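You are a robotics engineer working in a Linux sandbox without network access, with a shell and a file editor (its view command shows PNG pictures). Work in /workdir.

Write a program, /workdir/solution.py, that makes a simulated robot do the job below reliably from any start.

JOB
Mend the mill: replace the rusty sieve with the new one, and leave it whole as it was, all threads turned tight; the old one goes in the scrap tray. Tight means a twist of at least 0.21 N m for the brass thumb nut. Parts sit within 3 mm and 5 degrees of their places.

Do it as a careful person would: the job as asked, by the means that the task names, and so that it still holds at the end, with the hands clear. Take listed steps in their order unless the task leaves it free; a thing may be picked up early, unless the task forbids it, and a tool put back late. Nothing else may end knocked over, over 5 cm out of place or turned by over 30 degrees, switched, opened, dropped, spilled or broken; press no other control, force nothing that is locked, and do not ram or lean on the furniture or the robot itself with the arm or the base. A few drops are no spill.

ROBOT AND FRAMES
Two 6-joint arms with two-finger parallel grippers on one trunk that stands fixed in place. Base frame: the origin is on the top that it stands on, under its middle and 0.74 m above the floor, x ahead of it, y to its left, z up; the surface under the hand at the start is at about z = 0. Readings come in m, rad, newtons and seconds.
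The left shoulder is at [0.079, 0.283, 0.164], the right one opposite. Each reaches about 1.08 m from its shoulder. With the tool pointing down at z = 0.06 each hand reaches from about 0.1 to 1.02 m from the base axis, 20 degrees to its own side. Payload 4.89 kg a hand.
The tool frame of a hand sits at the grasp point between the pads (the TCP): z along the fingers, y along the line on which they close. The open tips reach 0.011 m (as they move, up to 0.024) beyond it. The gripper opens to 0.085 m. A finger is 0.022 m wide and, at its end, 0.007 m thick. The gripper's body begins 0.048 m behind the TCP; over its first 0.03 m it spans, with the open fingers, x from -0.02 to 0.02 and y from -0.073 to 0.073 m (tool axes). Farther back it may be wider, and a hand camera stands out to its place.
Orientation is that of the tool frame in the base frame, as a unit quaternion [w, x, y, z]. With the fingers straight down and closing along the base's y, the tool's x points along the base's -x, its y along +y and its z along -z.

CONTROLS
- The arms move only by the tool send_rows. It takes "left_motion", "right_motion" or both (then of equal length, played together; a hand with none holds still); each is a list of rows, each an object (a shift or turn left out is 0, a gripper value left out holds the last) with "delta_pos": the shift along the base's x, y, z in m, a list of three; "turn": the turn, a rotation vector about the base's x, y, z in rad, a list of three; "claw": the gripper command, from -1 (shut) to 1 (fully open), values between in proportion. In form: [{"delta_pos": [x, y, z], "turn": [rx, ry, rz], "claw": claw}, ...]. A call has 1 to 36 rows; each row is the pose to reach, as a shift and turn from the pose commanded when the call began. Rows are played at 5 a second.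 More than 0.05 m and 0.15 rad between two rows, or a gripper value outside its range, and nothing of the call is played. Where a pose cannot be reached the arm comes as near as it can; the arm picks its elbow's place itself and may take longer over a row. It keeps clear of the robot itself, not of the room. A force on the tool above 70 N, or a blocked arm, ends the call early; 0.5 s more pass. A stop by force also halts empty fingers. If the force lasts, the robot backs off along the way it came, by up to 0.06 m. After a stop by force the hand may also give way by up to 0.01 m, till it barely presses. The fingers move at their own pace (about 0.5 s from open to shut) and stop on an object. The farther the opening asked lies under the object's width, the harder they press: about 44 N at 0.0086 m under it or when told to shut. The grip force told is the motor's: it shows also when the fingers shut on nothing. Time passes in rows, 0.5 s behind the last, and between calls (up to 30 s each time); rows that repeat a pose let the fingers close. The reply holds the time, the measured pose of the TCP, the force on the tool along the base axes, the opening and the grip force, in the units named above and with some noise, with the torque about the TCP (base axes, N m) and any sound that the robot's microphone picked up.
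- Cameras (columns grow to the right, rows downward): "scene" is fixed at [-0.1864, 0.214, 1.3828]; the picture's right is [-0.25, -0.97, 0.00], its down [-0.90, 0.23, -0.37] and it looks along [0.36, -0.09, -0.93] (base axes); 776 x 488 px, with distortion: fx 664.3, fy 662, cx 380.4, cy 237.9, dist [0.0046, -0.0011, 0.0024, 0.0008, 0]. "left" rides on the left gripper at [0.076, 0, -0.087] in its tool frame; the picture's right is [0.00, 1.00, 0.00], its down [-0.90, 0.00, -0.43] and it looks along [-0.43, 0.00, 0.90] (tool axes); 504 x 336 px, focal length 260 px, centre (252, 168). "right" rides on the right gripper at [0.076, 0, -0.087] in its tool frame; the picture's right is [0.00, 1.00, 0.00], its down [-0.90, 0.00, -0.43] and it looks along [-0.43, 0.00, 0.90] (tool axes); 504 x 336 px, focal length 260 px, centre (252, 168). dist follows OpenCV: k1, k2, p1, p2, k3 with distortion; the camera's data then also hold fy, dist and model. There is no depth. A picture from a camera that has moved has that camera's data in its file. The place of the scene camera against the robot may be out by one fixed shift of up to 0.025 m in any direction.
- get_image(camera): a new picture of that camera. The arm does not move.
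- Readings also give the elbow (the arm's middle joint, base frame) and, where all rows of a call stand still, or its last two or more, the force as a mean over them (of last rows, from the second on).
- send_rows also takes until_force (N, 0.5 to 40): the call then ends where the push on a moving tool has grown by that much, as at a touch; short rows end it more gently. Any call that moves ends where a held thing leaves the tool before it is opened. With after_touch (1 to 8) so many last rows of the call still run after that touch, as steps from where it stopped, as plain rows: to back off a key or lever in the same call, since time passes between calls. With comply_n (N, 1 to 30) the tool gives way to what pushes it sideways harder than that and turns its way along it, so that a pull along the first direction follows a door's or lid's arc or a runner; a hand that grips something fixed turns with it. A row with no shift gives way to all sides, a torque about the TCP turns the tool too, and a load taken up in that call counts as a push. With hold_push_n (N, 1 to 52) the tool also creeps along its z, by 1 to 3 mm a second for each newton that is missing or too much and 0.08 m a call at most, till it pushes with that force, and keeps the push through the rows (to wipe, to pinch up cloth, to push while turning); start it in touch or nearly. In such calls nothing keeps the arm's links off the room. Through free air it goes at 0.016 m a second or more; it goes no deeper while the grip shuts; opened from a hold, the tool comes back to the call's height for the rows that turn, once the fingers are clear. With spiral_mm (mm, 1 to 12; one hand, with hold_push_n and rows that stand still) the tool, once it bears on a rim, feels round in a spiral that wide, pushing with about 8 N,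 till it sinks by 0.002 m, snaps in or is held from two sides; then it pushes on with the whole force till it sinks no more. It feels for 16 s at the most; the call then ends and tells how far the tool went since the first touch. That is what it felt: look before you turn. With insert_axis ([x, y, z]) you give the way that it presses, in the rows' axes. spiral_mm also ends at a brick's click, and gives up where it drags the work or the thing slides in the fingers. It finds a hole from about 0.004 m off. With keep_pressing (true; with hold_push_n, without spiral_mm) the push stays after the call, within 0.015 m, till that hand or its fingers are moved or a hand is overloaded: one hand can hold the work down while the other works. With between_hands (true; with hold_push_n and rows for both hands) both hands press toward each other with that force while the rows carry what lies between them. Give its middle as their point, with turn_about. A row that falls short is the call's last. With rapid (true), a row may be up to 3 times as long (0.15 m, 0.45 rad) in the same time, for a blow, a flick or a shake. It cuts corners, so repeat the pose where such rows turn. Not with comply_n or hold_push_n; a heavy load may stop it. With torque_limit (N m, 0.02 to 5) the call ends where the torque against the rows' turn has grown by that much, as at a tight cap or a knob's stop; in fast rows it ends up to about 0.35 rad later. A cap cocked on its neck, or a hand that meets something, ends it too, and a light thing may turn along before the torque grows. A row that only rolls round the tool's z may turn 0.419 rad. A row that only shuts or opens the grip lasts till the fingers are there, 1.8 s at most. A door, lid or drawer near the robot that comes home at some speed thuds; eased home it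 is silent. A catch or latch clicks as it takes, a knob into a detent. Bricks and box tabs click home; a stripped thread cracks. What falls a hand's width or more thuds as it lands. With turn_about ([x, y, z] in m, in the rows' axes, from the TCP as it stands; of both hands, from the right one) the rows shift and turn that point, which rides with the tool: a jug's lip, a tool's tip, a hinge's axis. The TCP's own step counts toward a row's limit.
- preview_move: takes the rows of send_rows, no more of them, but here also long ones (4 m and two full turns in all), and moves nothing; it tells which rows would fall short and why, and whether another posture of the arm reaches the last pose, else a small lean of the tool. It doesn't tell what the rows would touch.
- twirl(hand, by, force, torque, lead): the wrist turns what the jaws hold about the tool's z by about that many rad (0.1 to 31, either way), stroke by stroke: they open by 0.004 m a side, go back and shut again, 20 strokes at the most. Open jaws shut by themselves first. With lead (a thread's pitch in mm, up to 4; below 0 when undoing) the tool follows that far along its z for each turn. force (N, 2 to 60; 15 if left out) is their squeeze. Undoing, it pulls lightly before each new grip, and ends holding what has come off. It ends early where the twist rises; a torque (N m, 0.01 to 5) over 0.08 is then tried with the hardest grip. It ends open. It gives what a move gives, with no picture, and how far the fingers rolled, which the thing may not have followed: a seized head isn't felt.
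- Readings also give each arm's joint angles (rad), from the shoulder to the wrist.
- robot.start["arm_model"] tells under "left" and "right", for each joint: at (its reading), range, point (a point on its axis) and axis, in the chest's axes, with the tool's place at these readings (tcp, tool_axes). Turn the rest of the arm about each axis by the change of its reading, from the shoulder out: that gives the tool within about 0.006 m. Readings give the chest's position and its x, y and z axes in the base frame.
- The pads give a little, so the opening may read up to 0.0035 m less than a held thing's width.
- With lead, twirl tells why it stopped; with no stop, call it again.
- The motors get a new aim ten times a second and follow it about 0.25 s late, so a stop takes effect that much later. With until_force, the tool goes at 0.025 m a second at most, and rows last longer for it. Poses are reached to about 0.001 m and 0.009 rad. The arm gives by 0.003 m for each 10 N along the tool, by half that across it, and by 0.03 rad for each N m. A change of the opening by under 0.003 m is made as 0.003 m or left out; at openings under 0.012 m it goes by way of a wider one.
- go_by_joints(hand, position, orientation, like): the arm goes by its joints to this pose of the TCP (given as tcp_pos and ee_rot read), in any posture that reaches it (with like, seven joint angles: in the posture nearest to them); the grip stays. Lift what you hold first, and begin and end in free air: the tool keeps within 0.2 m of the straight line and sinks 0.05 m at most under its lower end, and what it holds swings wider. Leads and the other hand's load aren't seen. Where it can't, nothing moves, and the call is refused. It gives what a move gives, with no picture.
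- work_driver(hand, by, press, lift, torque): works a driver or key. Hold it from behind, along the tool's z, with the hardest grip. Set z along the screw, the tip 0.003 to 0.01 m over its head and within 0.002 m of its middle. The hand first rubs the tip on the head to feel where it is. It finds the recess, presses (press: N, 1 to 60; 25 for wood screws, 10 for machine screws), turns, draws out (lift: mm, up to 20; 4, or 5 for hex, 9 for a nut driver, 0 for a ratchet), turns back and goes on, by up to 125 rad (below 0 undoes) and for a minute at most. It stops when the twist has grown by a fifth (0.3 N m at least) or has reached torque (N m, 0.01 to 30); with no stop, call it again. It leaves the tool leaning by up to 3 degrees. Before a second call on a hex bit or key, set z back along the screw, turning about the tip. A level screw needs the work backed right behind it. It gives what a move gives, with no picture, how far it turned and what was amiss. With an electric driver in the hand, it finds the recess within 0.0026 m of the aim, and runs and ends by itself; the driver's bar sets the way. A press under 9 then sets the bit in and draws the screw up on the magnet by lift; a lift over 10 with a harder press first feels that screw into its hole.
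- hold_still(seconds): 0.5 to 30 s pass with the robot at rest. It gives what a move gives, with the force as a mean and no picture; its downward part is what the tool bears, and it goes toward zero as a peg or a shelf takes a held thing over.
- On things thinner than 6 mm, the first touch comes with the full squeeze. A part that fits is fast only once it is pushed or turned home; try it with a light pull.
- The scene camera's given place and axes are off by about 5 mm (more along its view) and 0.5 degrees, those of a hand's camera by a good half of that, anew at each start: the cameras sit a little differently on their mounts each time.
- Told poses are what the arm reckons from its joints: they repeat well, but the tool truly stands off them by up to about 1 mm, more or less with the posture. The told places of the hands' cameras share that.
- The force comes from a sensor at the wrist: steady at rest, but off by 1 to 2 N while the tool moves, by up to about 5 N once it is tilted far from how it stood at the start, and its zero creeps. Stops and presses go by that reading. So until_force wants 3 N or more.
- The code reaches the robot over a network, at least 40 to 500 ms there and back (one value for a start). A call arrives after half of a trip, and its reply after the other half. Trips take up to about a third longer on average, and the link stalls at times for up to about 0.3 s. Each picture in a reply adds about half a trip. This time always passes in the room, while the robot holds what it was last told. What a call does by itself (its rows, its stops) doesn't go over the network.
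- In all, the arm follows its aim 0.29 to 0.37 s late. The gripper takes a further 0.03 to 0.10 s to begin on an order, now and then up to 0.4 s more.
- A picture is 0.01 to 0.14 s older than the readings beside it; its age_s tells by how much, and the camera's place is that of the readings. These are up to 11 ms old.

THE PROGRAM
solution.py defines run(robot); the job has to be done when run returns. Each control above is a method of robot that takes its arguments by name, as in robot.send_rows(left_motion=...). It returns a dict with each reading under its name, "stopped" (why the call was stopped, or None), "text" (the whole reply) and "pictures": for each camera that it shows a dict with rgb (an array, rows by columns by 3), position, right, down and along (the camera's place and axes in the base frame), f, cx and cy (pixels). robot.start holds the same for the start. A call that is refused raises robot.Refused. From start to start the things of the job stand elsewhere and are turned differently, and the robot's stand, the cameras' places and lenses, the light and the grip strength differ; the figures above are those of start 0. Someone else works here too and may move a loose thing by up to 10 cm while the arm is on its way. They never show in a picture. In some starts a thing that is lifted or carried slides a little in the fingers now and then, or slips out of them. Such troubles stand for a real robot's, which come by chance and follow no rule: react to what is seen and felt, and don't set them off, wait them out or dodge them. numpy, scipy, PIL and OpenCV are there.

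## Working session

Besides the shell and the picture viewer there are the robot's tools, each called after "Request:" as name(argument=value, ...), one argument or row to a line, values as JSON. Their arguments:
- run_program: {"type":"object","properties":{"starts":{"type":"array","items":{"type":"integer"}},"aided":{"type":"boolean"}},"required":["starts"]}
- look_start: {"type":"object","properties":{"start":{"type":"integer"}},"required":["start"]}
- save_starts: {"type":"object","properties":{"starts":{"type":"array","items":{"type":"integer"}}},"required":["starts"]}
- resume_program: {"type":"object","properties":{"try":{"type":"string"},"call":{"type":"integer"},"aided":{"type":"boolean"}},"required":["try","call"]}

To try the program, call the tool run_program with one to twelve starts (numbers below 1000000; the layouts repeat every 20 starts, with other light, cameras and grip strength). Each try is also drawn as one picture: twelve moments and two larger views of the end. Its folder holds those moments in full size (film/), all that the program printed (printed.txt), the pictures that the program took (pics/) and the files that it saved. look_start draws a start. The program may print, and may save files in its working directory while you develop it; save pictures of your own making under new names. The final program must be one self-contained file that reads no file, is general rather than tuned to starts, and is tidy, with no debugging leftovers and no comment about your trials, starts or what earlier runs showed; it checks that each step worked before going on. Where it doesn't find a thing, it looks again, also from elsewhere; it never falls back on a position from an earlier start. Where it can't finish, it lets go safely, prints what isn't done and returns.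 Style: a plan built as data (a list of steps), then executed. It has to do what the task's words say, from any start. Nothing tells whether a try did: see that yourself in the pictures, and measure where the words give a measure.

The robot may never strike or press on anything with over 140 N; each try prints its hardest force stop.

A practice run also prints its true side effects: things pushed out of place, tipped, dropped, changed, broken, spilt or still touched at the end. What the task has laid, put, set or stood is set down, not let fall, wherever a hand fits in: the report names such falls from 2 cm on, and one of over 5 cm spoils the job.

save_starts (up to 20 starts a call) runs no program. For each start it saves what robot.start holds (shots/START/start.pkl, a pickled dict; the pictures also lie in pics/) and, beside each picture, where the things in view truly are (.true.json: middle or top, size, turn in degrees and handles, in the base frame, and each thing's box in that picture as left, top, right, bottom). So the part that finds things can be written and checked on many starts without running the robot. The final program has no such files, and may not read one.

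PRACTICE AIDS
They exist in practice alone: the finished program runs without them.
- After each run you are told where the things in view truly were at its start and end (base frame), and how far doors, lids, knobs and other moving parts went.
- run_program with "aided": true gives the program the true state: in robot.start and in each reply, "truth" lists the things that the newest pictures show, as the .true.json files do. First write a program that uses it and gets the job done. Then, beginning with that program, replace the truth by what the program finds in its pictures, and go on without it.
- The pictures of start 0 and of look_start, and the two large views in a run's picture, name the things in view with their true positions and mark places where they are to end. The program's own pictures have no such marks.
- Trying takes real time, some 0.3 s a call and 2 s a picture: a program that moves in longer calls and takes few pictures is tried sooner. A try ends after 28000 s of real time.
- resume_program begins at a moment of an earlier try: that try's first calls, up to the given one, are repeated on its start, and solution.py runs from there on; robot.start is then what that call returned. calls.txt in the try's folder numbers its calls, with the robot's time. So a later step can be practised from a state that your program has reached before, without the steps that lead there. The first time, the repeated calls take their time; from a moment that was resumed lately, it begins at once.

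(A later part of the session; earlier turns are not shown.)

```bash
cd /workdir && cat src/30_vision.py
```

```text
# ---------------------------------------------------------------- seeing


def ramp(value, low, high):
    return np.clip((value - low) / (high - low), 0, 1)


# How much a pixel has a colour, from the logarithms of red over green and of green over blue.
COLOURS = {
    'brass': lambda rg, gb: ramp(gb - 0.6 * rg, 0.32, 0.46),
    'rust': lambda rg, gb: ramp(rg - 0.4 * gb, 0.16, 0.26) * ramp(rg - gb, 0.55, 0.40),
    'red': lambda rg, gb: ramp(rg - gb, 0.35, 0.60),
    'white': lambda rg, gb: ramp(np.hypot(rg, gb), 0.26, 0.14),
    'blue': lambda rg, gb: ramp(gb, -0.10, -0.25),
}


def finger_boxes(width):
    """The fingers and their links as boxes (low corner, high corner) in the tool frame."""
    inner = width / 2
    tip = np.interp(width, [0.02, 0.04, 0.06, 0.085], [0.0235, 0.022, 0.0185, 0.0105])
    elbow = np.interp(width, [0.02, 0.04, 0.085], [0.066, 0.069, 0.074])
    boxes = np.array([((-0.011, inner, tip - 0.038), (0.011, inner + 0.007, tip)),
                      ((-0.007, inner, tip - 0.038), (0.007, inner + 0.014, tip - 0.014)),
                      ((-0.014, inner, tip - 0.052), (0.014, inner + 0.029, tip - 0.036)),
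                      ((-0.018, inner / 2, tip - 0.072), (0.018, (inner + 0.031 + elbow) / 2, tip - 0.052)),
                      ((-0.018, inner / 2, tip - 0.104), (0.018, elbow, tip - 0.072))])
    return np.vstack([boxes, np.sort(boxes * [1, -1, 1], axis=1)])


def corners_of(box):
    return np.array(list(product(*box.T)))


def past_bowl(mill, eye, points):
    """Whether the bowl leaves the points in sight of an eye above its rim."""
    height = points[..., 2]
    share = (RIM_Z - height) / np.maximum(eye[2] - height, 1e-6)
    through_mouth = level_distance(points + (eye - points) * share[..., None], mill.p) < RIM_RADIUS
    inside = level_distance(points, mill.p) < np.interp(height, *BOWL_WALL, left=0)
    return (height > RIM_Z - 0.002) | (eye[2] < RIM_Z + 0.02) | (through_mouth == inside)


def told_camera(picture):
    return Pose(picture['position'], np.column_stack([picture[axis] for axis in ('right', 'down', 'along')]))


class View:
    """A picture of a hand camera, with its edges and its colours. mount corrects the camera's told place."""

    def __init__(self, picture, tool, width, mount, mill=None):
        self.told = told_camera(picture)
        self.camera = self.told @ Pose().nudged(mount)
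        self.focal, self.centre = picture['f'], np.array([picture['cx'], picture['cy']]) - 0.5
        self.mill = mill
        tone = np.log(cv2.GaussianBlur(picture['rgb'].astype(np.float32), (0, 0), 0.7) + 20)
        red, green, blue = np.moveaxis(tone, -1, 0)
        self.colour = {name: rule(red - green, green - blue) for name, rule in COLOURS.items()}
        bands = np.dstack([(red + green + blue) / 3, red - green, green - blue])
        dx, dy = (cv2.Scharr(bands, -1, *order, scale=1 / 32) for order in ((1, 0), (0, 1)))
        xx, xy, yy = self.tensor = (dx * dx).sum(2), (dx * dy).sum(2), (dy * dy).sum(2)
        self.grain = np.dstack([xx - yy, 2 * xy]) / (xx + yy + 0.025 ** 2)[..., None]
        self.clear = np.pad(np.ones(np.subtract(red.shape, 6), np.uint8), 3)
        for box in finger_boxes(width):
            self.mask(tool(corners_of(box)))

    def mask(self, points):
        """Leave out what the body with these points hides."""
        if self.camera.inverse(points)[:, 2].min() > 0.005:
            hull = cv2.convexHull(self.project(points).astype(np.int32))
            cv2.fillConvexPoly(self.clear, hull, 0)
            cv2.polylines(self.clear, [hull], True, 0, 5)

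    def project(self, points):
        local = self.camera.inverse(points)
        return self.centre + self.focal * local[..., :2] / np.maximum(local[..., 2:], 0.005)

    def read(self, image, pixels):
        height, width = self.clear.shape
        columns, rows = np.moveaxis(np.rint(pixels).astype(int), -1, 0)
        return image[np.clip(rows, 0, height - 1), np.clip(columns, 0, width - 1)]

    def sees(self, points):
        """Whether points are in the picture, neither masked nor hidden by the wall of the bowl."""
        seen = self.read(self.clear, self.project(points)) > 0
        return seen if self.mill is None else seen & past_bowl(self.mill, self.camera.p, points)

    def tint(self, colour, points):
        """How much of the colour the points show, and whether they are seen."""
        seen = self.sees(points)
        return self.read(self.colour[colour], self.project(points)) * seen, seen

    def normals(self, points, tangents):
        along = unit(self.project(points + 1e-4 * tangents) - self.project(points))
        return np.stack([-along[..., 1], along[..., 0]], -1)

    def outline(self, shape, pose):
        points, tangents = shape.outline(pose.inverse(self.camera.p))
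        return pose(points), tangents @ pose.r.T

    def agreement(self, poses, points, tangents, blur):
        """How well edges run along the lines at each of the poses, and the share of these that is in sight."""
        points, tangents = poses(points), tangents @ poses.r.swapaxes(1, 2)
        nx, ny = np.moveaxis(self.normals(points, tangents), -1, 0)
        seen = self.sees(points)
        grain = self.read(cv2.GaussianBlur(self.grain, (0, 0), blur), self.project(points))
        return ((grain[..., 0] * (nx * nx - ny * ny) + grain[..., 1] * 2 * nx * ny) * seen).mean(1), seen.mean(1)

    def evidence(self, shape, poses, blur):
        """For each of the poses: the agreement of the outline and its share in sight, and the same for the colour."""
        eyes = poses.inverse([self.camera.p])[:, 0] - shape.middle
        lines = shape.sketches[(eyes @ SIDES.T).argmax(1)].swapaxes(0, 1)
        tint, shown = self.tint(shape.colour, poses(shape.patch))
        return np.array([*self.agreement(poses, *lines, blur), tint.mean(1), shown.mean(1)])

    def blemish(self, shape, poses):
        """For each of the poses: how much of an edge shows where the shape is plain."""
        facing = unit(poses.inverse([self.camera.p])[:, 0])[:, 2] > 0.5
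        return facing * sum(self.agreement(poses, *line, 0.3)[0] for line in shape.blanks)

    def nearest_edges(self, pixels, normals, reach):
        """Along each normal: the distance to the best edge within reach, and how sure that edge is."""
        steps = np.arange(-reach - 0.5, reach + 0.6, 0.5)
        probes = pixels[:, None] + steps[:, None] * normals[:, None]
        xx, xy, yy = (map_coordinates(part, [probes[..., 1], probes[..., 0]], order=1) for part in self.tensor)
        nx, ny = normals[:, :1], normals[:, 1:]
        across = np.maximum(xx * nx * nx + 2 * xy * nx * ny + yy * ny * ny, 0)
        slope, aligned = np.sqrt(across), ramp(across / (xx + yy + 0.012 ** 2), 0.5, 0.9)
        before, here, after = slope[:, :-2], slope[:, 1:-1], slope[:, 2:]
        merit = np.sqrt(here) * aligned[:, 1:-1] * ((here > before) & (here >= after))
        merit = merit * np.exp(-0.5 * (steps[1:-1] / reach) ** 2)
        pick = np.arange(len(pixels)), merit.argmax(1)
        bend = np.maximum(2 * here[pick] - before[pick] - after[pick], 1e-6)
        distance = steps[1:-1][pick[1]] + 0.25 * np.clip((after[pick] - before[pick]) / bend, -1, 1)
        return distance, aligned[:, 1:-1][pick] * (merit[pick] > 0)


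def snap(scene, doubt, reaches=(4, 3, 2, 2)):
    """Fit numbers, each with its doubt, so that outlines fall on edges. scene(numbers) yields (view, shape, pose)."""
    doubt = np.array(doubt, float)
    scaled = np.zeros(len(doubt))
    for reach in reaches:
        matches = []
        for view, shape, pose in scene(scaled * doubt):
            points, tangents = view.outline(shape, pose)
            pixels, normals = view.project(points), view.normals(points, tangents)
            distance, sure = view.nearest_edges(pixels, normals, reach)
            matches.append((pose.inverse(points), pixels + distance[:, None] * normals, normals,
                            np.sqrt(sure) * view.sees(points)))

        def misfit(numbers):
            gaps = np.concatenate([weight * np.sum((view.project(pose(own)) - goal) * normals, 1)
                                   for (view, _, pose), (own, goal, normals, weight)
                                   in zip(scene(numbers * doubt), matches)])
            soft = reach / 3
            return np.r_[np.sign(gaps) * soft * np.sqrt(np.log1p((gaps / soft) ** 2)), 1.5 * numbers]

        scaled = least_squares(misfit, scaled, method='lm', max_nfev=12 * (len(doubt) + 1)).x
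    return scaled * doubt


def merits(shape, views, poses, blur=0.3, least_tint=0.0):
    """How well the pictures bear out the shape at each of the poses, by its edges and by its colour."""
    batches = (poses[first:first + 2000] for first in range(0, len(poses.p), 2000))
    sums = np.hstack([sum(view.evidence(shape, batch, blur) for view in views) for batch in batches])
    edges, tint = sums[::2] / np.maximum(sums[1::2], 0.5 * len(views))
    return edges + (0.25 * tint - 1.5 * np.maximum(least_tint - tint, 0)) / max(blur, 1)


@dataclass(order=True)
class Match:
    pose: Pose = field(compare=False)
    merit: float


def refine(shape, views, poses, doubt):
    """The best fit from poses that are nearly right. doubt holds that in the three shifts and three turns."""
    free = np.flatnonzero(doubt)
    fits = []
    for pose in poses:
        def moved(numbers):
            return pose.nudged(np.eye(6)[:, free] @ numbers, shape.middle * UP)

        fits.append(moved(snap(lambda numbers: [(view, shape, moved(numbers)) for view in views],
                               np.array(doubt)[free])))
    merit = merits(shape, views, Pose.stack(fits))
    return Match(fits[merit.argmax()], merit.max())


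def search(shape, views, pose, half, yaws=(0,), height_doubt=0.0):
    """The best match of the shape when it is shifted within half of the pose and turned about the vertical."""
    distance = min(np.linalg.norm(view.camera.p - pose.p) for view in views)
    shifts = lattice(half, max(0.0015, 2.5 * distance / views[0].focal))
    poses = Pose(np.tile(pose.p + shifts, (len(yaws), 1)), np.repeat(turn(UP, yaws) @ pose.r, len(shifts), 0))
    best = np.argsort(-merits(shape, views, poses, blur=1.0))[:3]
    return refine(shape, views, poses[best], [0.003, 0.003, height_doubt, 0, 0, 0.05 * shape.yaw_shows])


def plausibility(shape, views, poses, blur=0.3):
    """The merits of the poses, less for those that reach into the ground, the mill, the robot or the leaflet."""
    body, mill = poses(shape.body[::7]), views[0].mill
    radius, height = level_distance(body, mill.p), body[..., 2]
    on_board = (np.abs(body[..., :2] - mill.p[:2] - BOARD_MIDDLE) < BOARD_HALF).all(-1)
    in_bowl = (radius.mean(1, keepdims=True) < 0.075) & (np.abs(height.mean(1, keepdims=True) - 0.07) < 0.025)
    depths = np.array([BOARD_Z * on_board - height,
                       (radius - np.interp(height, *BOWL_WALL)) * in_bowl * (height > BOWL_Z) * (height < RIM_Z),
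                       (BOWL_Z - height) * in_bowl * (radius < 0.015),
                       TRUNK_RADIUS - level_distance(body, 0),
                       body[..., 0] - mill.p[0] - WORK_DEPTH]).max(2)
    return merits(shape, views, poses, blur, least_tint=0.35) - 30 * np.maximum(depths - 0.0015, 0).sum(0)


def hunt(shape, views, centre, half, chance):
    """The best match of the shape in any attitude: random poses on its colour, the best of which are improved."""
    cells = centre + lattice(half, 0.004)
    tint, seen = sum(np.array(view.tint(shape.colour, cells), float) for view in views)
    odds = (tint / np.maximum(seen, 2)) ** 6 + 1e-9
    count = 24000
    turns = Rotation.random(count, chance).as_matrix()
    turns[::4] = turn(UP, chance.uniform(0, 360, count // 4))
    anchors = np.einsum('nij,nj->ni', turns, chance.choice(shape.patch, count))
    poses = Pose(chance.choice(cells, count, p=odds / odds.sum()) - anchors, turns)
    for keep, blur, stride in ((240, 3.0, 0.006), (160, 3.0, 0.005), (80, 2.0, 0.004), (40, 2.0, 0.003),
                               (20, 1.0, 0.002), (10, 1.0, 0.001)):
        poses = poses[np.argsort(-plausibility(shape, views, poses, blur))[:keep]]
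        brood = poses[np.repeat(np.arange(keep), 30)]
        change = chance.normal(size=(keep * 30, 6)) * stride * np.repeat([0.5, 2 / shape.size], 3)
        change[::30] = 0
        brood = brood.nudged(change, chance.choice(shape.body, keep * 30))
        poses = brood[np.arange(keep) * 30 + plausibility(shape, views, brood, blur).reshape(keep, 30).argmax(1)]

    def fitted(poses):
        return [refine(shape, views, [pose], [0.003] * 3 + [0.1] * 3).pose for pose in poses]

    def best(fits):
        poses = Pose.stack(fits)
        blemish = np.mean([view.blemish(shape, poses) for view in views], 0)
        merit = plausibility(shape, views, poses) - np.maximum(blemish, 0)
        return Match(fits[merit.argmax()], merit.max())

    pose, waist = best(fitted(poses)).pose, shape.patch[:, 2].mean()
    return best([pose, *fitted(pose @ Pose((2 * waist + step) * UP, turn(X, 180)) for step in (-0.004, 0, 0.004))])
```

```bash
cd /workdir && cat src/40_arm.py src/50_room.py
```

```text
# ---------------------------------------------------------------- the arms

SAFE_Z = 0.215      # with the TCP this high, the hand is clear of all things of the job
STANDOFF = 0.04     # the last stretch to a grip runs along the fingers
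HEADROOM = 0.02     # a load is carried this much higher than needed, in case it slides in the fingers
WRIST_RADIUS = 0.065

# The palm, the body of the gripper, its plug, its camera and the wrist, as boxes in the tool frame.
HAND_BOXES = np.array([((-0.020, -0.038, -0.078), (0.020, 0.038, -0.048)),
                       ((-0.030, -0.038, -0.100), (0.030, 0.038, -0.078)),
                       ((-0.038, -0.038, -0.200), (0.038, 0.038, -0.100)),
                       ((-0.055, -0.018, -0.122), (-0.030, 0.018, -0.085)),
                       ((0.030, -0.015, -0.135), (0.098, 0.015, -0.084)),
                       ((-0.070, -0.070, -0.320), (0.070, 0.070, -0.190))])


def hand_gap(tools, width, cloud, floor=-np.inf):
    """The least distance that the hand, at any of the tool poses, keeps from the cloud and the floor."""
    boxes = np.vstack([finger_boxes(width), HAND_BOXES])
    local = tools.inverse(cloud).reshape(-1, 3)
    local = local[np.abs(local[:, :2]).max(1) < 0.13]
    gaps = [np.linalg.norm(np.maximum(np.maximum(low - local, local - high), 0), axis=1).min(initial=0.03)
            for low, high in boxes]
    return min(*gaps, tools(np.vstack([corners_of(box) for box in boxes]))[..., 2].min() - floor)


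class Trouble(Exception):
    """Something did not go as it should. The step may be tried again."""


class NoRoom(Trouble):
    """No grip on the part has room. Nothing was moved."""


@dataclass
class Load:
    shape: Shape
    grip: Grip
    pose: Pose      # in the tool frame


class Arm:
    """One arm: its last readings, the pose that it was told to take, and its moves."""

    def __init__(self, robot, side):
        self.robot, self.side, self.sign = robot, side, 1 if side == 'left' else -1
        self.read(robot.start)
        self.aim = self.pose
        self.eye = self.pose.inverse @ told_camera(robot.start['pictures'][side])
        self.mount = np.zeros(6)
        self.load = None
        self.base = np.array(robot.start['arm_model'][side]['point'][0])
        self.middle_yaw = -30 * self.sign
        self.home = Pose((0.42, 0.42 * self.sign, 0.36), DOWNWARD)

    def read(self, reply):
        w, *vector = reply[f'{self.side}_ee_rot']
        self.pose = Pose(reply[f'{self.side}_tcp_pos'], Rotation.from_quat([*vector, w]).as_matrix())
        self.width = reply[f'{self.side}_width']
        self.force = np.array(reply[f'{self.side}_contact_force'])
        self.wrist = -self.sign * reply[f'{self.side}_joint angles'][6]

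    def yaw_of(self, tools):
        """The hand's turn about the vertical, counted the way round that the wrist can go."""
        r = tools.r @ DOWNWARD
        yaw = bearing((r[..., 0, 0] + r[..., 1, 1], r[..., 1, 0] - r[..., 0, 1]))
        return self.middle_yaw + wrap(yaw - self.middle_yaw)

    def wrist_joints(self, tools):
        """The middles of the three joints of the wrist."""
        along = tools.r[..., 2]
        last = tools.p - 0.242 * along
        aside = np.degrees(np.arcsin(0.134 / np.maximum(level_distance(last, self.base), 0.134)))
        axis = polar(1, bearing((last - self.base).T) + self.sign * aside + 90)
        middle = last - 0.100 * unit(np.cross(along, axis))
        return np.array([middle + 0.127 * self.sign * axis, middle, last])

    def strain(self, tools):
        """How awkward the tool poses are for this arm."""
        lean, twist = 180 - tools.tilt, np.abs(self.yaw_of(tools) - self.middle_yaw)
        nearest, _, lowest = self.wrist_joints(tools).min(0).T
        cost = ((np.maximum(lean - 30, 0) / 30) ** 2 + 0.3 * (twist / 150) ** 2 - 2 * self.sign * tools.p[..., 1]
                + 20 * np.maximum(0.08 - nearest, 0))
        return np.where((lean > 82) | (twist > 150) | (lowest < BOARD_Z + WRIST_RADIUS), np.inf, cost)

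    def route(self, start, goal, step, sweep=8):
        """Poses that lead from start to goal, at most step and sweep degrees apart."""
        yaws = np.array([self.yaw_of(start), self.yaw_of(goal)])
        leans = rotation_vector(turn(UP, -yaws) @ np.array([start.r, goal.r]) @ DOWNWARD)
        angle = np.ptp(yaws) + np.degrees(np.linalg.norm(leans[1] - leans[0]))
        count = int(np.ceil(max(np.linalg.norm(goal.p - start.p) / step, angle / sweep, 1)))
        shares = np.linspace([1, 0], [0, 1], count + 1)[1:]
        return list(Pose(shares @ [start.p, goal.p], turn(UP, shares @ yaws) @ rotation(shares @ leans) @ DOWNWARD))

    def rows(self, poses):
        rows, last = [], np.zeros(3)
        for pose in poses:
            short = rotation_vector(pose.r @ self.aim.r.T)
            last = min(short, short - 2 * np.pi * unit(short), key=lambda vector: np.linalg.norm(vector - last))
            rows.append({'delta_pos': (pose.p - self.aim.p).tolist(), 'turn': last.tolist()})
        return rows

    def reaches(self, waypoints):
        legs = zip([self.aim, *waypoints], waypoints)
        rows = self.rows([pose for start, goal in legs for pose in self.route(start, goal, 0.3, 45)])
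        try:
            return 'every row is in reach' in self.robot.preview_move(**{f'{self.side}_motion': rows})['text']
        except self.robot.Refused:
            return False

    def send(self, poses, width=None, **options):
        """Play the poses as one call. Tells whether the last one was reached."""
        claw = {} if width is None else {'claw': float(np.clip(2 * width / 0.085 - 1, -1, 1))}
        reply = self.robot.send_rows(**{f'{self.side}_motion': [row | claw for row in self.rows(poses)]}, **options)
        self.read(reply)
        miss = self.pose.inverse @ poses[-1]
        arrived = not (reply['stopped'] or 'hold_push_n' in options or np.linalg.norm(miss.p) > 0.008
                       or np.linalg.norm(rotation_vector(miss.r)) > 0.1)
        self.aim = poses[-1] if arrived else self.pose
        if self.load and ('left the tool' in (reply['stopped'] or '') or not self.grips(self.load.grip)):
            raise Trouble(f'the {self.load.shape.name} slipped out of the fingers')
        return arrived

    def grips(self, grip):
        return max(grip.thickness - 0.0055, 0.0005) < self.width < grip.thickness + 0.005

    def move(self, goal, step=0.04, width=None, **options):
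        """Go straight to the goal. Tells whether it was reached."""
        poses = self.route(self.aim, goal, step) + [goal]
        return all(self.send(poses[first:first + 36], width, **options) for first in range(0, len(poses), 36))

    def go(self, goal, step=0.04, width=None, **options):
        if not self.move(goal, step, width, **options):
            raise Trouble(f'the {self.side} hand was held up on its way')

    def rise(self):
        if self.aim.z < SAFE_Z - 0.002:
            self.move(self.aim.at_height(SAFE_Z), 0.03)

    def travel(self, goal, width=None):
        """Up to the safe height, across, and warily down to the goal."""
        self.rise()
        self.go(goal.at_height(max(goal.z, SAFE_Z)), width=width)
        if goal.z < SAFE_Z:
            self.go(goal, 0.01, until_force=6)

    @property
    def parked(self):
        return np.linalg.norm(self.aim.p - self.home.p) < 0.02

    def park(self):
        if not self.parked:
            self.travel(self.home)

    def trim(self, goal):
        """Take out what the arm misses the goal by."""
        if level_distance(self.pose.p, goal.p) > 0.0005:
            self.aim = Pose(self.pose.p, self.aim.r)
            self.go(goal, 0.01)

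    def sink(self, z):
        """Lower the load along the post till the TCP is at z, feeling round for the hole where it bears on a rim."""
        for attempt in range(9):
            before = self.pose.z
            self.move(self.aim.at_height(z - 0.007), 0.003, until_force=6 if attempt else 3.5)
            note(f'sink above seat {(self.pose.z - z) * 1000:.1f}')  #DEV
            if self.pose.z < z + 0.0045:
                return True
            if self.pose.z > before - 0.001:
                self.send([self.aim] * 5, hold_push_n=5, spiral_mm=4, insert_axis=[0, 0, -1])
                if self.pose.z > before - 0.003:
                    break
        return False

    def jaws(self, width):
        self.send([self.aim], width)

    def roll(self, angle, pace=0.4, advance=0.0, **options):
        """Turn about the fingers' axis by angle (rad, clockwise from above) while advancing along it."""
        shares = np.linspace(0, 1, 2 + int(abs(angle) / pace))[1:]
        return self.send([self.aim @ Pose(advance * share * UP, rotation(angle * share * UP)) for share in shares],
                         **options)

    def twirl(self, **options):
        reply = self.robot.twirl(hand=self.side, **options)
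        self.read(reply)
        self.aim = self.pose
        return reply['text']

    def looking_at(self, point, distance, yaw, lean):
        """The tool pose that shows the point in the middle of the camera's picture."""
        axes = pointing_down(self.middle_yaw - self.sign * yaw, lean)
        return Pose(point - axes @ self.eye(distance * UP), axes)

# ---------------------------------------------------------------- the work place

# Keep-out face beyond the mill, and the patch of board kept for loose parts.
BEYOND = lattice((0, 0.36, 0.135), 0.015) @ np.array([X, Y, UP + 0.37 * X]) + (WORK_DEPTH, 0, 0.135)
SPOTS = lattice((0.06, 0.26, 0), 0.02) + (0.10, 0, BOARD_Z)


class Room:
    """Where the things are believed to be, and the grips and ways that have room among them."""

    def __init__(self):
        self.places = {}
        self.origin = None

    @property
    def mill(self):
        return self.places[MILL]

    def cloud(self, without=None):
        """Points on all things. The keep-out face lies before the leaflet, or behind it once that was seen."""
        bodies = [pose(shape.body) for shape, pose in self.places.items() if shape is not without]
        return np.vstack([self.origin + BEYOND + 0.12 * X * (LEAFLET in self.places), *bodies])

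    def on_post(self, pose):
        return level_distance(pose.p, self.mill.p) < 0.005 and pose.tilt < 8 and pose.z > 0.04

    def assembly(self):
        return [shape for shape, pose in self.places.items() if shape is MILL or self.on_post(pose)]

    def shift_mill(self, point):
        """Put the mill, with all that is on its post, on the vertical through the point."""
        shift = (point - self.mill.p) * (1, 1, 0)
        for shape in self.assembly():
            self.places[shape] += shift

    def in_bowl(self, shape, pose):
        middle = pose(shape.middle)
        return level_distance(middle, self.mill.p) < RIM_RADIUS and middle[2] > 0.045

    def in_tray(self, points):
        return np.abs(self.places[TRAY].inverse(points)[..., :2]).max() < 0.075

    def floor(self, point):
        """The height of the board, or of the tray's floor, under the point."""
        return TRAY_FLOOR_Z if self.in_tray(point) else BOARD_Z

    def stood(self, shape, pose):
        """The pose made exactly upright on what bears it, or None if the part isn't standing so."""
        if self.on_post(pose):
            heights = [np.clip(pose.z, shape.seat, shape.seat + THREAD_LENGTH * (shape is NUT))]
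        else:
            heights = [self.floor(pose.p), 0.0]
        for z in heights:
            if np.radians(pose.tilt) * shape.radius < 0.005 and abs(pose.z - z) < 0.004:
                return upright(pose.at_height(z).p, pose.yaw)
        return None

    def clearance(self, shape, points):
        """How far the points are from all things but the part, as seen from above."""
        return cKDTree(self.cloud(shape)[:, :2]).query(points[..., :2])[0]

    def neighbours(self, shape, gap):
        """The loose parts that lie within the gap of this one."""
        tree = cKDTree(self.places[shape](shape.body))
        loose = (part for part in (NUT, CRANK, NEW_SIEVE) if part not in (shape, *self.assembly()))
        return [part for part in loose if tree.query(self.places[part](part.body))[0].min() < gap]

    def free_spots(self, shape, beside, count=3):
        """Spots on the board for the part, at least so far beside the mill: roomy, near, and rather not on the
        side of the mill's handle or where the part stands already."""
        pose, offsets = self.places[shape], SPOTS[np.abs(SPOTS[:, 1]) >= beside]
        spots = self.origin + offsets
        room, distance = self.clearance(shape, spots) - shape.radius, level_distance(spots, pose.p)
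        merit = (np.minimum(room, 0.05) - 0.05 * distance - 0.03 * (offsets[:, 1] * self.mill.r[1, 0] > -0.01)
                 - 0.05 * (distance < 0.06) * (pose.tilt < 0.1))
        chosen = []
        for spot in spots[np.argsort(-merit)]:
            if len(chosen) < count and all(level_distance(spot, other) > 0.05 for other in chosen):
                chosen.append(spot)
        return chosen

    def grip_room(self, arm, shape, grip, rest=None):
        """The gap that the arm keeps from other things as it comes to take the part, or leaves it at the rest."""
        pose = rest or self.places[shape]
        tool = pose @ (grip.tool if rest else grip.entry)
        standoff, body, others = tool.backed(STANDOFF), pose(shape.body), self.cloud(shape)
        floor = 0.0005 + (self.floor(tool.p) if body[:, 2].min() > BOARD_Z / 2 else 0.0)
        near = Pose.stack([tool, tool.backed(STANDOFF / 2)])
        rises = np.arange(0, max(SAFE_Z - standoff.z, 0.01), 0.03)
        far = Pose.stack([standoff + rise * UP for rise in rises])
        gap = np.inf
        for tools in (near, far):
            gap = min(gap, hand_gap(tools, grip.opening, others))
            if gap <= 0 or hand_gap(tools, grip.opening, body, floor) < 0.0005:
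                return 0.0
        held = hand_gap(Pose.stack([pose @ grip.tool]), grip.thickness + 0.002, body)
        shutting = (hand_gap(near[:1], width, others, floor + 0.001)
                    for width in np.arange(grip.thickness, grip.opening, 0.008))
        if not rest and (held < 0.0005 or min(shutting) <= 0):
            return 0.0
        joints = arm.wrist_joints(tool + -0.015 * UP)[:2, None]
        return min(gap, np.linalg.norm(others - joints, axis=2).min() - WRIST_RADIUS)

    def way(self, arm, load, start, rest):
        """Tool poses that take the load from the tool pose start to above its rest: (way out, pose above), or None."""
        shape, end = load.shape, rest @ load.pose.inverse
        body, others = load.pose(shape.body), self.cloud(load.shape)
        tree = cKDTree(others)

        def lifted(tool, level):
            return tool + max(level - tool(body)[:, 2].min(), 0.001) * UP

        def crowding(*corners):
            tools = Pose.stack([pose for a, b in zip(corners, corners[1:]) for pose in arm.route(a, b, 0.006)])
            points = tools(body[::2])
            gaps = np.r_[tree.query(points, distance_upper_bound=0.007)[0].ravel(),
                         points[..., 2].min() - BOARD_Z + 0.007, hand_gap(tools[::3], load.grip.thickness, others)]
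            return np.maximum(0.006 - gaps, 0).sum()

        if not self.on_post(rest) and crowding(end + 0.008 * UP, end + 0.06 * UP) > 0:
            return None
        over_post = self.in_bowl(shape, start @ load.pose) or self.on_post(rest)
        for level in np.array([0.05, 0.09, 0.13, POST_TOP + 0.008, 0.19, 0.22])[3 * over_post:]:
            exits = [[lifted(start, level)]]
            if not self.on_post(start @ load.pose) and crowding(start, *exits[0]) > 0:
                for rise, shift, degrees in product((0.006, 0.03), (0.02, 0.05), range(0, 360, 45)):
                    raised = lifted(start, BOARD_Z) + rise * UP
                    aside = raised + polar(shift, degrees)
                    exits.append([raised, aside, lifted(aside, level)])
            out = min(exits, key=lambda poses: crowding(start, *poses) + 0.002 * len(poses))
            if crowding(out[-1], lifted(end, level)) == 0:
                return [*out[:-1], lifted(out[-1], level + HEADROOM)], lifted(end, level + HEADROOM)
        return None
```

```bash
cd /workdir && sed -n 1,380p src/60_job.py
```

```text
# ---------------------------------------------------------------- the job

LOOKS = [(-30, 25), (-135, 0), (-15, 0), (105, 0)]      # yaw from the middle of the wrist's range, and lean
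SLANTS = [(yaw, -25) for yaw in (0, 120, -120, 60, -60, 150, -150, 90, -90, 30, -30)]
LOOKOUTS = [(0.30, 0.0), (0.35, -0.25), (0.35, 0.25), (0.55, 0.0)]
SURE = 0.45             # the least merit of a match that is believed
MILL_SURE = 0.6         # the same for the mill
FOUND = 0.55            # the same for a lost part, which may lie anywhere and any way up
CERTAIN = 0.7           # with this merit, the search for a lost part goes no further
WRIST_SWING = 2.6       # rad to either side in a stroke on the nut
NUT_TORQUE = 0.33       # N m, well over the 0.21 that count as tight
ATTEMPTS = 8            # at each step of the plan


class Job:
    def __init__(self, robot):
        self.robot, self.room = robot, Room()
        self.places = self.room.places
        self.left, self.right = self.arms = Arm(robot, 'left'), Arm(robot, 'right')
        self.holder = None          # the arm that holds the mill by its handle
        self.lost = set()           # things that have to be looked for
        self.brought = {}           # for each part, the goal at which it was last set down and seen
        self.crank_yaw = None
        self.setbacks = 0           # troubles in the present step
        self.chance = np.random.default_rng(0)

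    # -------- looking

    def arm_for(self, point):
        return self.left if point[1] > self.room.mill.p[1] + 0.03 and self.holder is not self.left else self.right

    def use(self, arm):
        for other in self.arms:
            if other not in (arm, self.holder):
                other.park()

    def view(self, arm):
        picture = self.robot.get_image(camera=arm.side)['pictures'][arm.side]
        return View(picture, arm.pose, arm.width, arm.mount, self.places.get(MILL))

    def look(self, arm, pose):
        self.use(arm)
        arm.travel(pose, width=0.085)
        return self.view(arm)

    def look_round(self, arm, point, distance, looks=LOOKS):
        """Pictures of the point from those sides that show it, each from as near to distance as there is room."""
        self.use(arm)
        cloud = self.room.cloud()
        for look in looks:
            poses = (arm.looking_at(point, distance + extra, *look) for extra in np.arange(0, 0.2, 0.03))
            pose = next((pose for pose in poses if hand_gap(
                Pose.stack([pose + rise * UP for rise in (0, 0.04, 0.08)]), 0.085, cloud, BOARD_Z) > 0.02), None)
            if (pose and past_bowl(self.room.mill, pose(arm.eye.p), point)
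                    and arm.reaches([pose.at_height(max(pose.z, SAFE_Z)), pose])):
                yield self.look(arm, pose)

    def screen(self, view, shape):
        """Mask those pieces of other things that may hide the part or be taken for it."""
        for other, pose in self.places.items():
            for points in other.screens if other is not shape and other not in self.lost else ():
                view.mask(pose(points))
        return view

    def find_mill(self):
        for x, y in LOOKOUTS:
            arm, point = self.left if y > 0 else self.right, np.array([x, y, 0])
            view = self.look(arm, arm.looking_at(point, 0.48, *LOOKS[0]))
            match = search(MILL, [view], Pose(point), (0.15, 0.24, 0))
            note('mill', MILL, match)  #DEV
            if match.merit > MILL_SURE:
                self.places[MILL], self.room.origin = match.pose, match.pose.p
                return
        raise Trouble('the mill was not found')

    def check_mill(self):
        """See that the mill still stands, and follow it if it was moved."""
        centre = self.room.mill(RIM_Z * UP)
        for view in self.look_round(self.right, centre, 0.38):
            match = search(MILL, [view], self.room.mill, (0.12, 0.12, 0))
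            note('mill', MILL, match)  #DEV
            if match.merit > MILL_SURE:
                if level_distance(match.pose.p, centre) > 0.008:
                    self.room.shift_mill(match.pose.p)
                    self.sight_handle([view])
                return
        raise Trouble('the mill does not stand where it stood')

    def calibrate(self, side):
        """Find how the hand's camera truly sits, from pictures of the mill taken from all round."""
        arm = getattr(self, side)
        views = list(self.look_round(arm, self.room.mill(0.145 * UP), 0.182))
        if len(views) < 3:
            raise Trouble('the mill can not be looked at from all round')
        mill = search(MILL, views, self.room.mill, (0.012, 0.012, 0)).pose

        def scene(numbers):
            for view in views:
                view.camera = view.told @ Pose().nudged(numbers[:6])
            pose = mill + [*numbers[6:], 0]
            return [(view, shape, pose + shape.seat * UP) for view in views for shape in (MILL, NUT)]

        numbers = snap(scene, [0.003, 0.003, 0.004, 0.005, 0.005, 0.005, 0.003, 0.003], (12, 8, 5, 4, 3, 2, 2))
        mill = scene(numbers)[0][2]
        crank = search(CRANK, views, mill + CRANK.seat * UP, (0, 0, 0), yaws=range(0, 360, 2))
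        note(f'calib {np.round(numbers * 1000, 1)}', MILL, Match(mill, merits(MILL, views, Pose.stack([mill]))[0]))  #DEV
        note('calib', CRANK, crank)  #DEV
        if min(merits(MILL, views, Pose.stack([mill]))[0], crank.merit) < SURE:
            raise Trouble('the pictures of the mill do not agree')
        arm.mount, self.crank_yaw = numbers[:6], crank.pose.yaw
        self.places.update({MILL: mill, CRANK: crank.pose})
        for shape in (NUT, OLD_SIEVE):
            self.places[shape] = Pose(mill(shape.seat * UP))

    def sight_handle(self, views):
        """Turn the model of the mill so that its x points to the red handle. Tells whether that was seen."""
        degrees = np.arange(0, 360, 0.25)
        points = self.room.mill.p + polar(np.arange(0.14, 0.19, 0.005)[:, None], degrees, HANDLE_Z)
        red = np.max([view.tint('red', points)[0] for view in views], 0).mean(0)
        weights = np.maximum(red - red.max() / 2, 0) * (np.abs(wrap(degrees - degrees[red.argmax()])) < 15)
        if red.max() > 0.6:
            self.places[MILL] = upright(self.room.mill.p, bearing(weights @ polar(1, degrees)))
        note(f'handle {red.max():.2f}', MILL, Match(self.places[MILL], 0))  #DEV
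        return red.max() > 0.6

    def sight_tray(self, view, centre, half):
        rough = search(TRAY, [view], Pose([*centre[:2], TRAY_FLOOR_Z]), half, yaws=range(0, 90, 15))
        match = search(TRAY, [view], rough.pose, (0.012, 0.012, 0), yaws=range(-12, 13, 3))
        note('tray', TRAY, match)  #DEV
        if match.merit > SURE:
            self.places[TRAY] = match.pose
        return match.merit > SURE

    def survey(self):
        """Find the mill's handle, the tray and the new sieve."""
        views = []
        for view in self.look_round(self.left, self.room.origin + (0.03, 0, RIM_Z), 0.385):
            views.append(view)
            if TRAY not in self.places:
                self.sight_tray(view, self.room.origin, (0.15, 0.33, 0))
            if self.sight_handle(views) and TRAY in self.places:
                break
        else:
            raise Trouble('the tray or the handle of the mill was not found')
        match = search(NEW_SIEVE, views, Pose(self.room.origin + BOARD_Z * UP), (0.2, 0.33, 0))
        note('survey', NEW_SIEVE, match)  #DEV
        self.places[NEW_SIEVE] = match.pose
        if match.merit < SURE:
            self.lost.add(NEW_SIEVE)
            self.locate(NEW_SIEVE)

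    def sight_leaflet(self):
        foot = Pose(self.room.origin + (WORK_DEPTH - 0.035) * X)
        views = list(self.look_round(self.left, foot(0.07 * X + 0.1 * UP), 0.5, [(-30, 0), (-30, -15)]))
        match = search(LEAFLET, views, foot, (0.03, 0.2, 0), yaws=range(-4, 5, 2)) if views else Match(foot, 0.0)
        note('leaflet', LEAFLET, match)  #DEV
        if match.merit > SURE:
            self.places[LEAFLET] = match.pose

    def confirm(self, arm, shape, needed=True):
        """Check the part's place in a new picture, if it shows there, and better it."""
        view, pose = self.view(arm), self.places[shape]
        on_post, level = self.room.on_post(pose), pose.tilt < 0.1
        if not on_post:
            self.screen(view, shape)
        if view.sees(view.outline(shape, pose)[0]).mean() < 0.35:
            note('confirm: hidden')  #DEV
            return
        if level:
            match = search(shape, [view], pose, (0.012, 0.012, 0), range(-24, 25, 4) if shape.yaw_shows else (0,))
        else:
            match = refine(shape, [view], [pose], [0.001] * 3 + [0.015] * 3)
        note('confirm', shape, match)  #DEV
        if match.merit > SURE:
            if on_post:
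                self.room.shift_mill(match.pose.p)
            self.places[shape] = match.pose
        elif needed and (level and not on_post or match.merit < 0.6 * SURE):
            self.lost.add(shape)
            raise Trouble(f'the {shape.name} is not where it was expected')

    def glimpses(self, shape, point, distance):
        looks = self.look_round(self.arm_for(point), point, distance, LOOKS + SLANTS)
        return [self.screen(view, shape) for view in islice(looks, 4)]

    def seek(self, shape, point):
        """The best match of the part round the point, hunted for from afar and then from near by."""
        views = self.glimpses(shape, point, 0.27)
        if len(views) < 2:
            return Match(Pose(), 0.0)
        match = hunt(shape, views, np.array([*point[:2], 0.08]), (0.18, 0.18, 0.08), self.chance)
        note('hunt far', shape, match)  #DEV
        if match.merit < SURE:
            return match
        self.places[shape], middle, reach = match.pose, match.pose(shape.middle), 0.012 + 0.6 * shape.size
        near = self.glimpses(shape, middle, 0.12 + reach)
        views += near
        match = max(hunt(shape, views, middle, (reach,) * 3, self.chance) for _ in range(2))
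        note('hunt near', shape, match)  #DEV
        stood = self.room.stood(shape, match.pose)
        return Match(search(shape, views, stood, (0, 0, 0)).pose if stood else match.pose, match.merit * bool(near))

    def locate(self, shape):
        """Look for a lost part: where it was last, then in the mill, all over the board, and under the mill."""
        if shape not in self.lost:
            return
        mill, last = self.room.mill, self.places[shape].at_height(0.0)
        points = [np.array([*last(shape.middle)[:2], RIM_Z]), mill(RIM_Z * UP),
                  *(self.room.origin + (0.08, y, RIM_Z) for y in (-0.2, 0.2)),
                  *mill(polar(0.06, np.array([60, 180, 300]), 0.02))]
        if level_distance(points[0], points[1]) < 0.06:
            del points[1]
        best = Match(last, FOUND)
        for point in points:
            self.places[shape] = best.pose
            best = max(best, self.seek(shape, point))
            if best.merit > CERTAIN:
                break
        self.places[shape] = best.pose
        if best.pose is last:
            raise Trouble(f'the {shape.name} was not found')
        self.lost.remove(shape)
        if level_distance(best.pose.p, last.p) > 0.02:
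            for other in self.room.neighbours(shape, 0.2):
                self.recheck(other)

    def recheck(self, shape):
        """See whether the part still lies where it lay, as one that fell may have knocked it away."""
        pose = self.places[shape]
        if shape not in self.lost and (views := self.glimpses(shape, pose(shape.middle), 0.27)):
            match = search(shape, views, pose, (0.006, 0.006, 0))
            note('recheck', shape, match)  #DEV
            if match.merit > FOUND:
                self.places[shape] = match.pose
            else:
                self.lost.add(shape)
                with suppress(Trouble):
                    self.locate(shape)

    # -------- goals: each gives the poses in which a part may be put down

    def aside(self, shape, beside=0.0):
        yaws = self.crank_yaw + ALL_ROUND
        return Pose.stack([upright(spot, yaw) for spot in self.room.free_spots(shape, beside) for yaw in yaws])

    def tray(self, shape):
        centre = self.places[TRAY].p
        for view in self.look_round(self.arm_for(centre), centre, 0.38):
            if self.sight_tray(view, centre, (0.12, 0.12, 0)):
                return Pose.stack([upright(self.places[TRAY].p, yaw) for yaw in ALL_ROUND])
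        raise Trouble('the scrap tray was not found')

    def post(self, shape):
        place = self.room.mill((shape.seat + THREAD_LENGTH * (shape is NUT)) * UP)
        return Pose.stack([upright(place, yaw) for yaw in ([self.crank_yaw] if shape is CRANK else ALL_ROUND)])

    # -------- choosing

    def options(self, shape, rests, holds):
        """The (arm, grip) holds, each with each of its rests, handiest first. Setbacks shuffle them somewhat."""
        pose, options = self.places[shape], []
        for arm, grip in holds:
            take = pose @ grip.entry
            cost = 0.0 if arm.load else grip.effort(pose) + arm.strain(take) + 0.4 * arm.parked
            if cost < np.inf:
                places = rests(grip)
                leave = places @ grip.tool
                costs = (cost + arm.strain(leave) + np.abs(arm.yaw_of(leave) - arm.yaw_of(take)) / 900
                         + 2 * level_distance(places.p, pose.p)
                         + 0.3 * max(self.setbacks - 1, 0) * self.chance.random())
                options += [(costs[k], arm, grip, places, k) for k in np.flatnonzero(costs < np.inf)]
        return [option[1:] for option in sorted(options, key=lambda option: option[0])]

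    def choices(self, shape, rests, holds):
        """The (arm, grip, rest) for which there is room and reach, roomiest and handiest first."""
        pose, options = self.places[shape], self.options(shape, rests, holds)

        def approach(arm, grip):
            standoff = (pose @ grip.entry).backed(STANDOFF)
            return [] if arm.load else [standoff.at_height(max(standoff.z, SAFE_Z)), standoff, pose @ grip.entry]

        @lru_cache(None)
        def fitted(grip, play):
            return grip if grip.hoists else replace(grip, play=play)

        @lru_cache(None)
        def room(arm, grip):
            return np.inf if arm.load else self.room.grip_room(arm, shape, grip)

        @lru_cache(None)
        def gets(arm, grip):
            self.use(arm)
            return arm.load or arm.reaches(approach(arm, grip))

        for margin, play in ((0.005, 0.018), (0.002, 0.018), (0.0005, 0.010)):
            takes = ((arm, fitted(grip, play), places[k]) for arm, grip, places, k in options
                     if room(arm, fitted(grip, play)) > margin and gets(arm, grip))
            moves = ((arm, grip, rest) for arm, grip, rest in islice(takes, 600)
                     if self.room.grip_room(arm, shape, grip, rest) > margin)
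            for arm, grip, rest in islice(moves, 30):
                start, leave = grip.hoisted(shape, pose) @ grip.tool, rest @ grip.tool
                way = self.room.way(arm, Load(shape, grip, grip.tool.inverse), start, rest)
                if way and arm.reaches([*approach(arm, grip), *way[0], way[1], leave, leave.backed(STANDOFF)]):
                    note(f'choose {arm.side} margin {margin} thick {grip.thickness} cost {grip.cost:.2f} take {arm.yaw_of(start):.0f}/{180 - start.tilt:.0f} leave {arm.yaw_of(leave):.0f}/{180 - leave.tilt:.0f} exits {len(way[0])}', shape, Match(rest, 0))  #DEV
                    yield arm, grip, rest

    def choose_aside(self, shape, holds):
        """Choose a move to a free spot that leaves the part upright, or else as near to upright as may be.
        Left on its side, its top points away from the mill; left upside down, it lies at an end of the board.
        Either way there is then room to stand it up."""
        for tilt in shape.rest_tilts:
            spots = self.aside(shape, beside=0.21 * (tilt > 150))

            def rests(grip):
                tipped = Pose(r=turn(unit(np.cross(grip.tool.r[:, 2], -UP)), tilt))
                places = spots @ (tipped + [*-tipped(shape.middle * UP)[:2], -tipped(shape.body)[:, 2].min()])
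                if tilt > 150:
                    return places[level_distance(places.p, self.places[shape].p) > 0.04]
                outward = places.r[:, 1, 2] * np.sign(places.p[:, 1] - self.room.mill.p[1])
                return places[outward > 0.8] if tilt > 80 else places

            for choice in self.choices(shape, rests if tilt else lambda grip: spots, holds):
                return choice
        raise NoRoom(f'there is no room to move the {shape.name}')

    # -------- handling

    def take(self, arm, shape, grip):
        def entry():
            return self.places[shape] @ grip.entry

        self.use(arm)
        for least_height in (SAFE_Z, 0.0):
            standoff = entry().backed(STANDOFF)
            arm.travel(standoff.at_height(max(standoff.z, least_height)), grip.opening)
            self.confirm(arm, shape)
        arm.trim(entry().backed(STANDOFF))
        self.brought.pop(shape, None)
        self.lost.add(shape)
        if arm.move(entry(), 0.01, until_force=5):
            arm.trim(entry())
        if np.linalg.norm(arm.pose.p - entry().p) > 0.004:
            raise Trouble(f'the fingers did not get to the {shape.name}')
        if grip.hoists:
            self.places[shape] = grip.hoisted(shape, self.places[shape])
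            arm.go(self.places[shape] @ grip.tool, 0.004, until_force=6)
        arm.jaws(grip.squeeze)
        if not arm.grips(grip):
            raise Trouble(f'the fingers did not get the {shape.name}')
        self.lost.remove(shape)
        self.confirm(arm, shape, needed=grip.hoists)
        arm.load = Load(shape, grip, arm.pose.inverse @ self.places[shape])

    def lift(self, arm, poses):
        """Draw the load out along the poses. Where it binds or takes the mill along, go back and yield sideways."""
        shift, stops, before = np.zeros(3), 0, arm.force
        for pose in poses:
            start = arm.aim + -shift
            while not arm.move(pose + shift, 0.005, until_force=5) or arm.force[2] < before[2] - 4.5:
                note(f'lift binds {arm.force - before}')  #DEV
                stops += 1
                shift += np.clip(0.0003 * (arm.force - before), -0.002, 0.002) * (1, 1, 0)
                arm.move(start + shift, 0.005, until_force=10)
                if stops > 4:
                    raise Trouble(f'the {self.abandon(arm).name} is stuck')

    def convey(self, arm, rest):
        """Take the load to above its rest. It is looked at once it is up, and lifted further if it has slid."""
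        for _ in range(4):
            way = self.room.way(arm, arm.load, arm.aim, rest)
            if not way:
                break
            if len(way[0]) == 1 and way[0][0].z < arm.aim.z + 0.005:
                return arm.go(way[1], 0.03)
            self.lift(arm, way[0])
            self.sight_load(arm)
        raise Trouble(f'there is no way for the {arm.load.shape.name}')

    def carry(self, arm, rest, goal):
        """Take the load to its rest, put it down there and let go. If it was or is tilted, it is looked at anew."""
```

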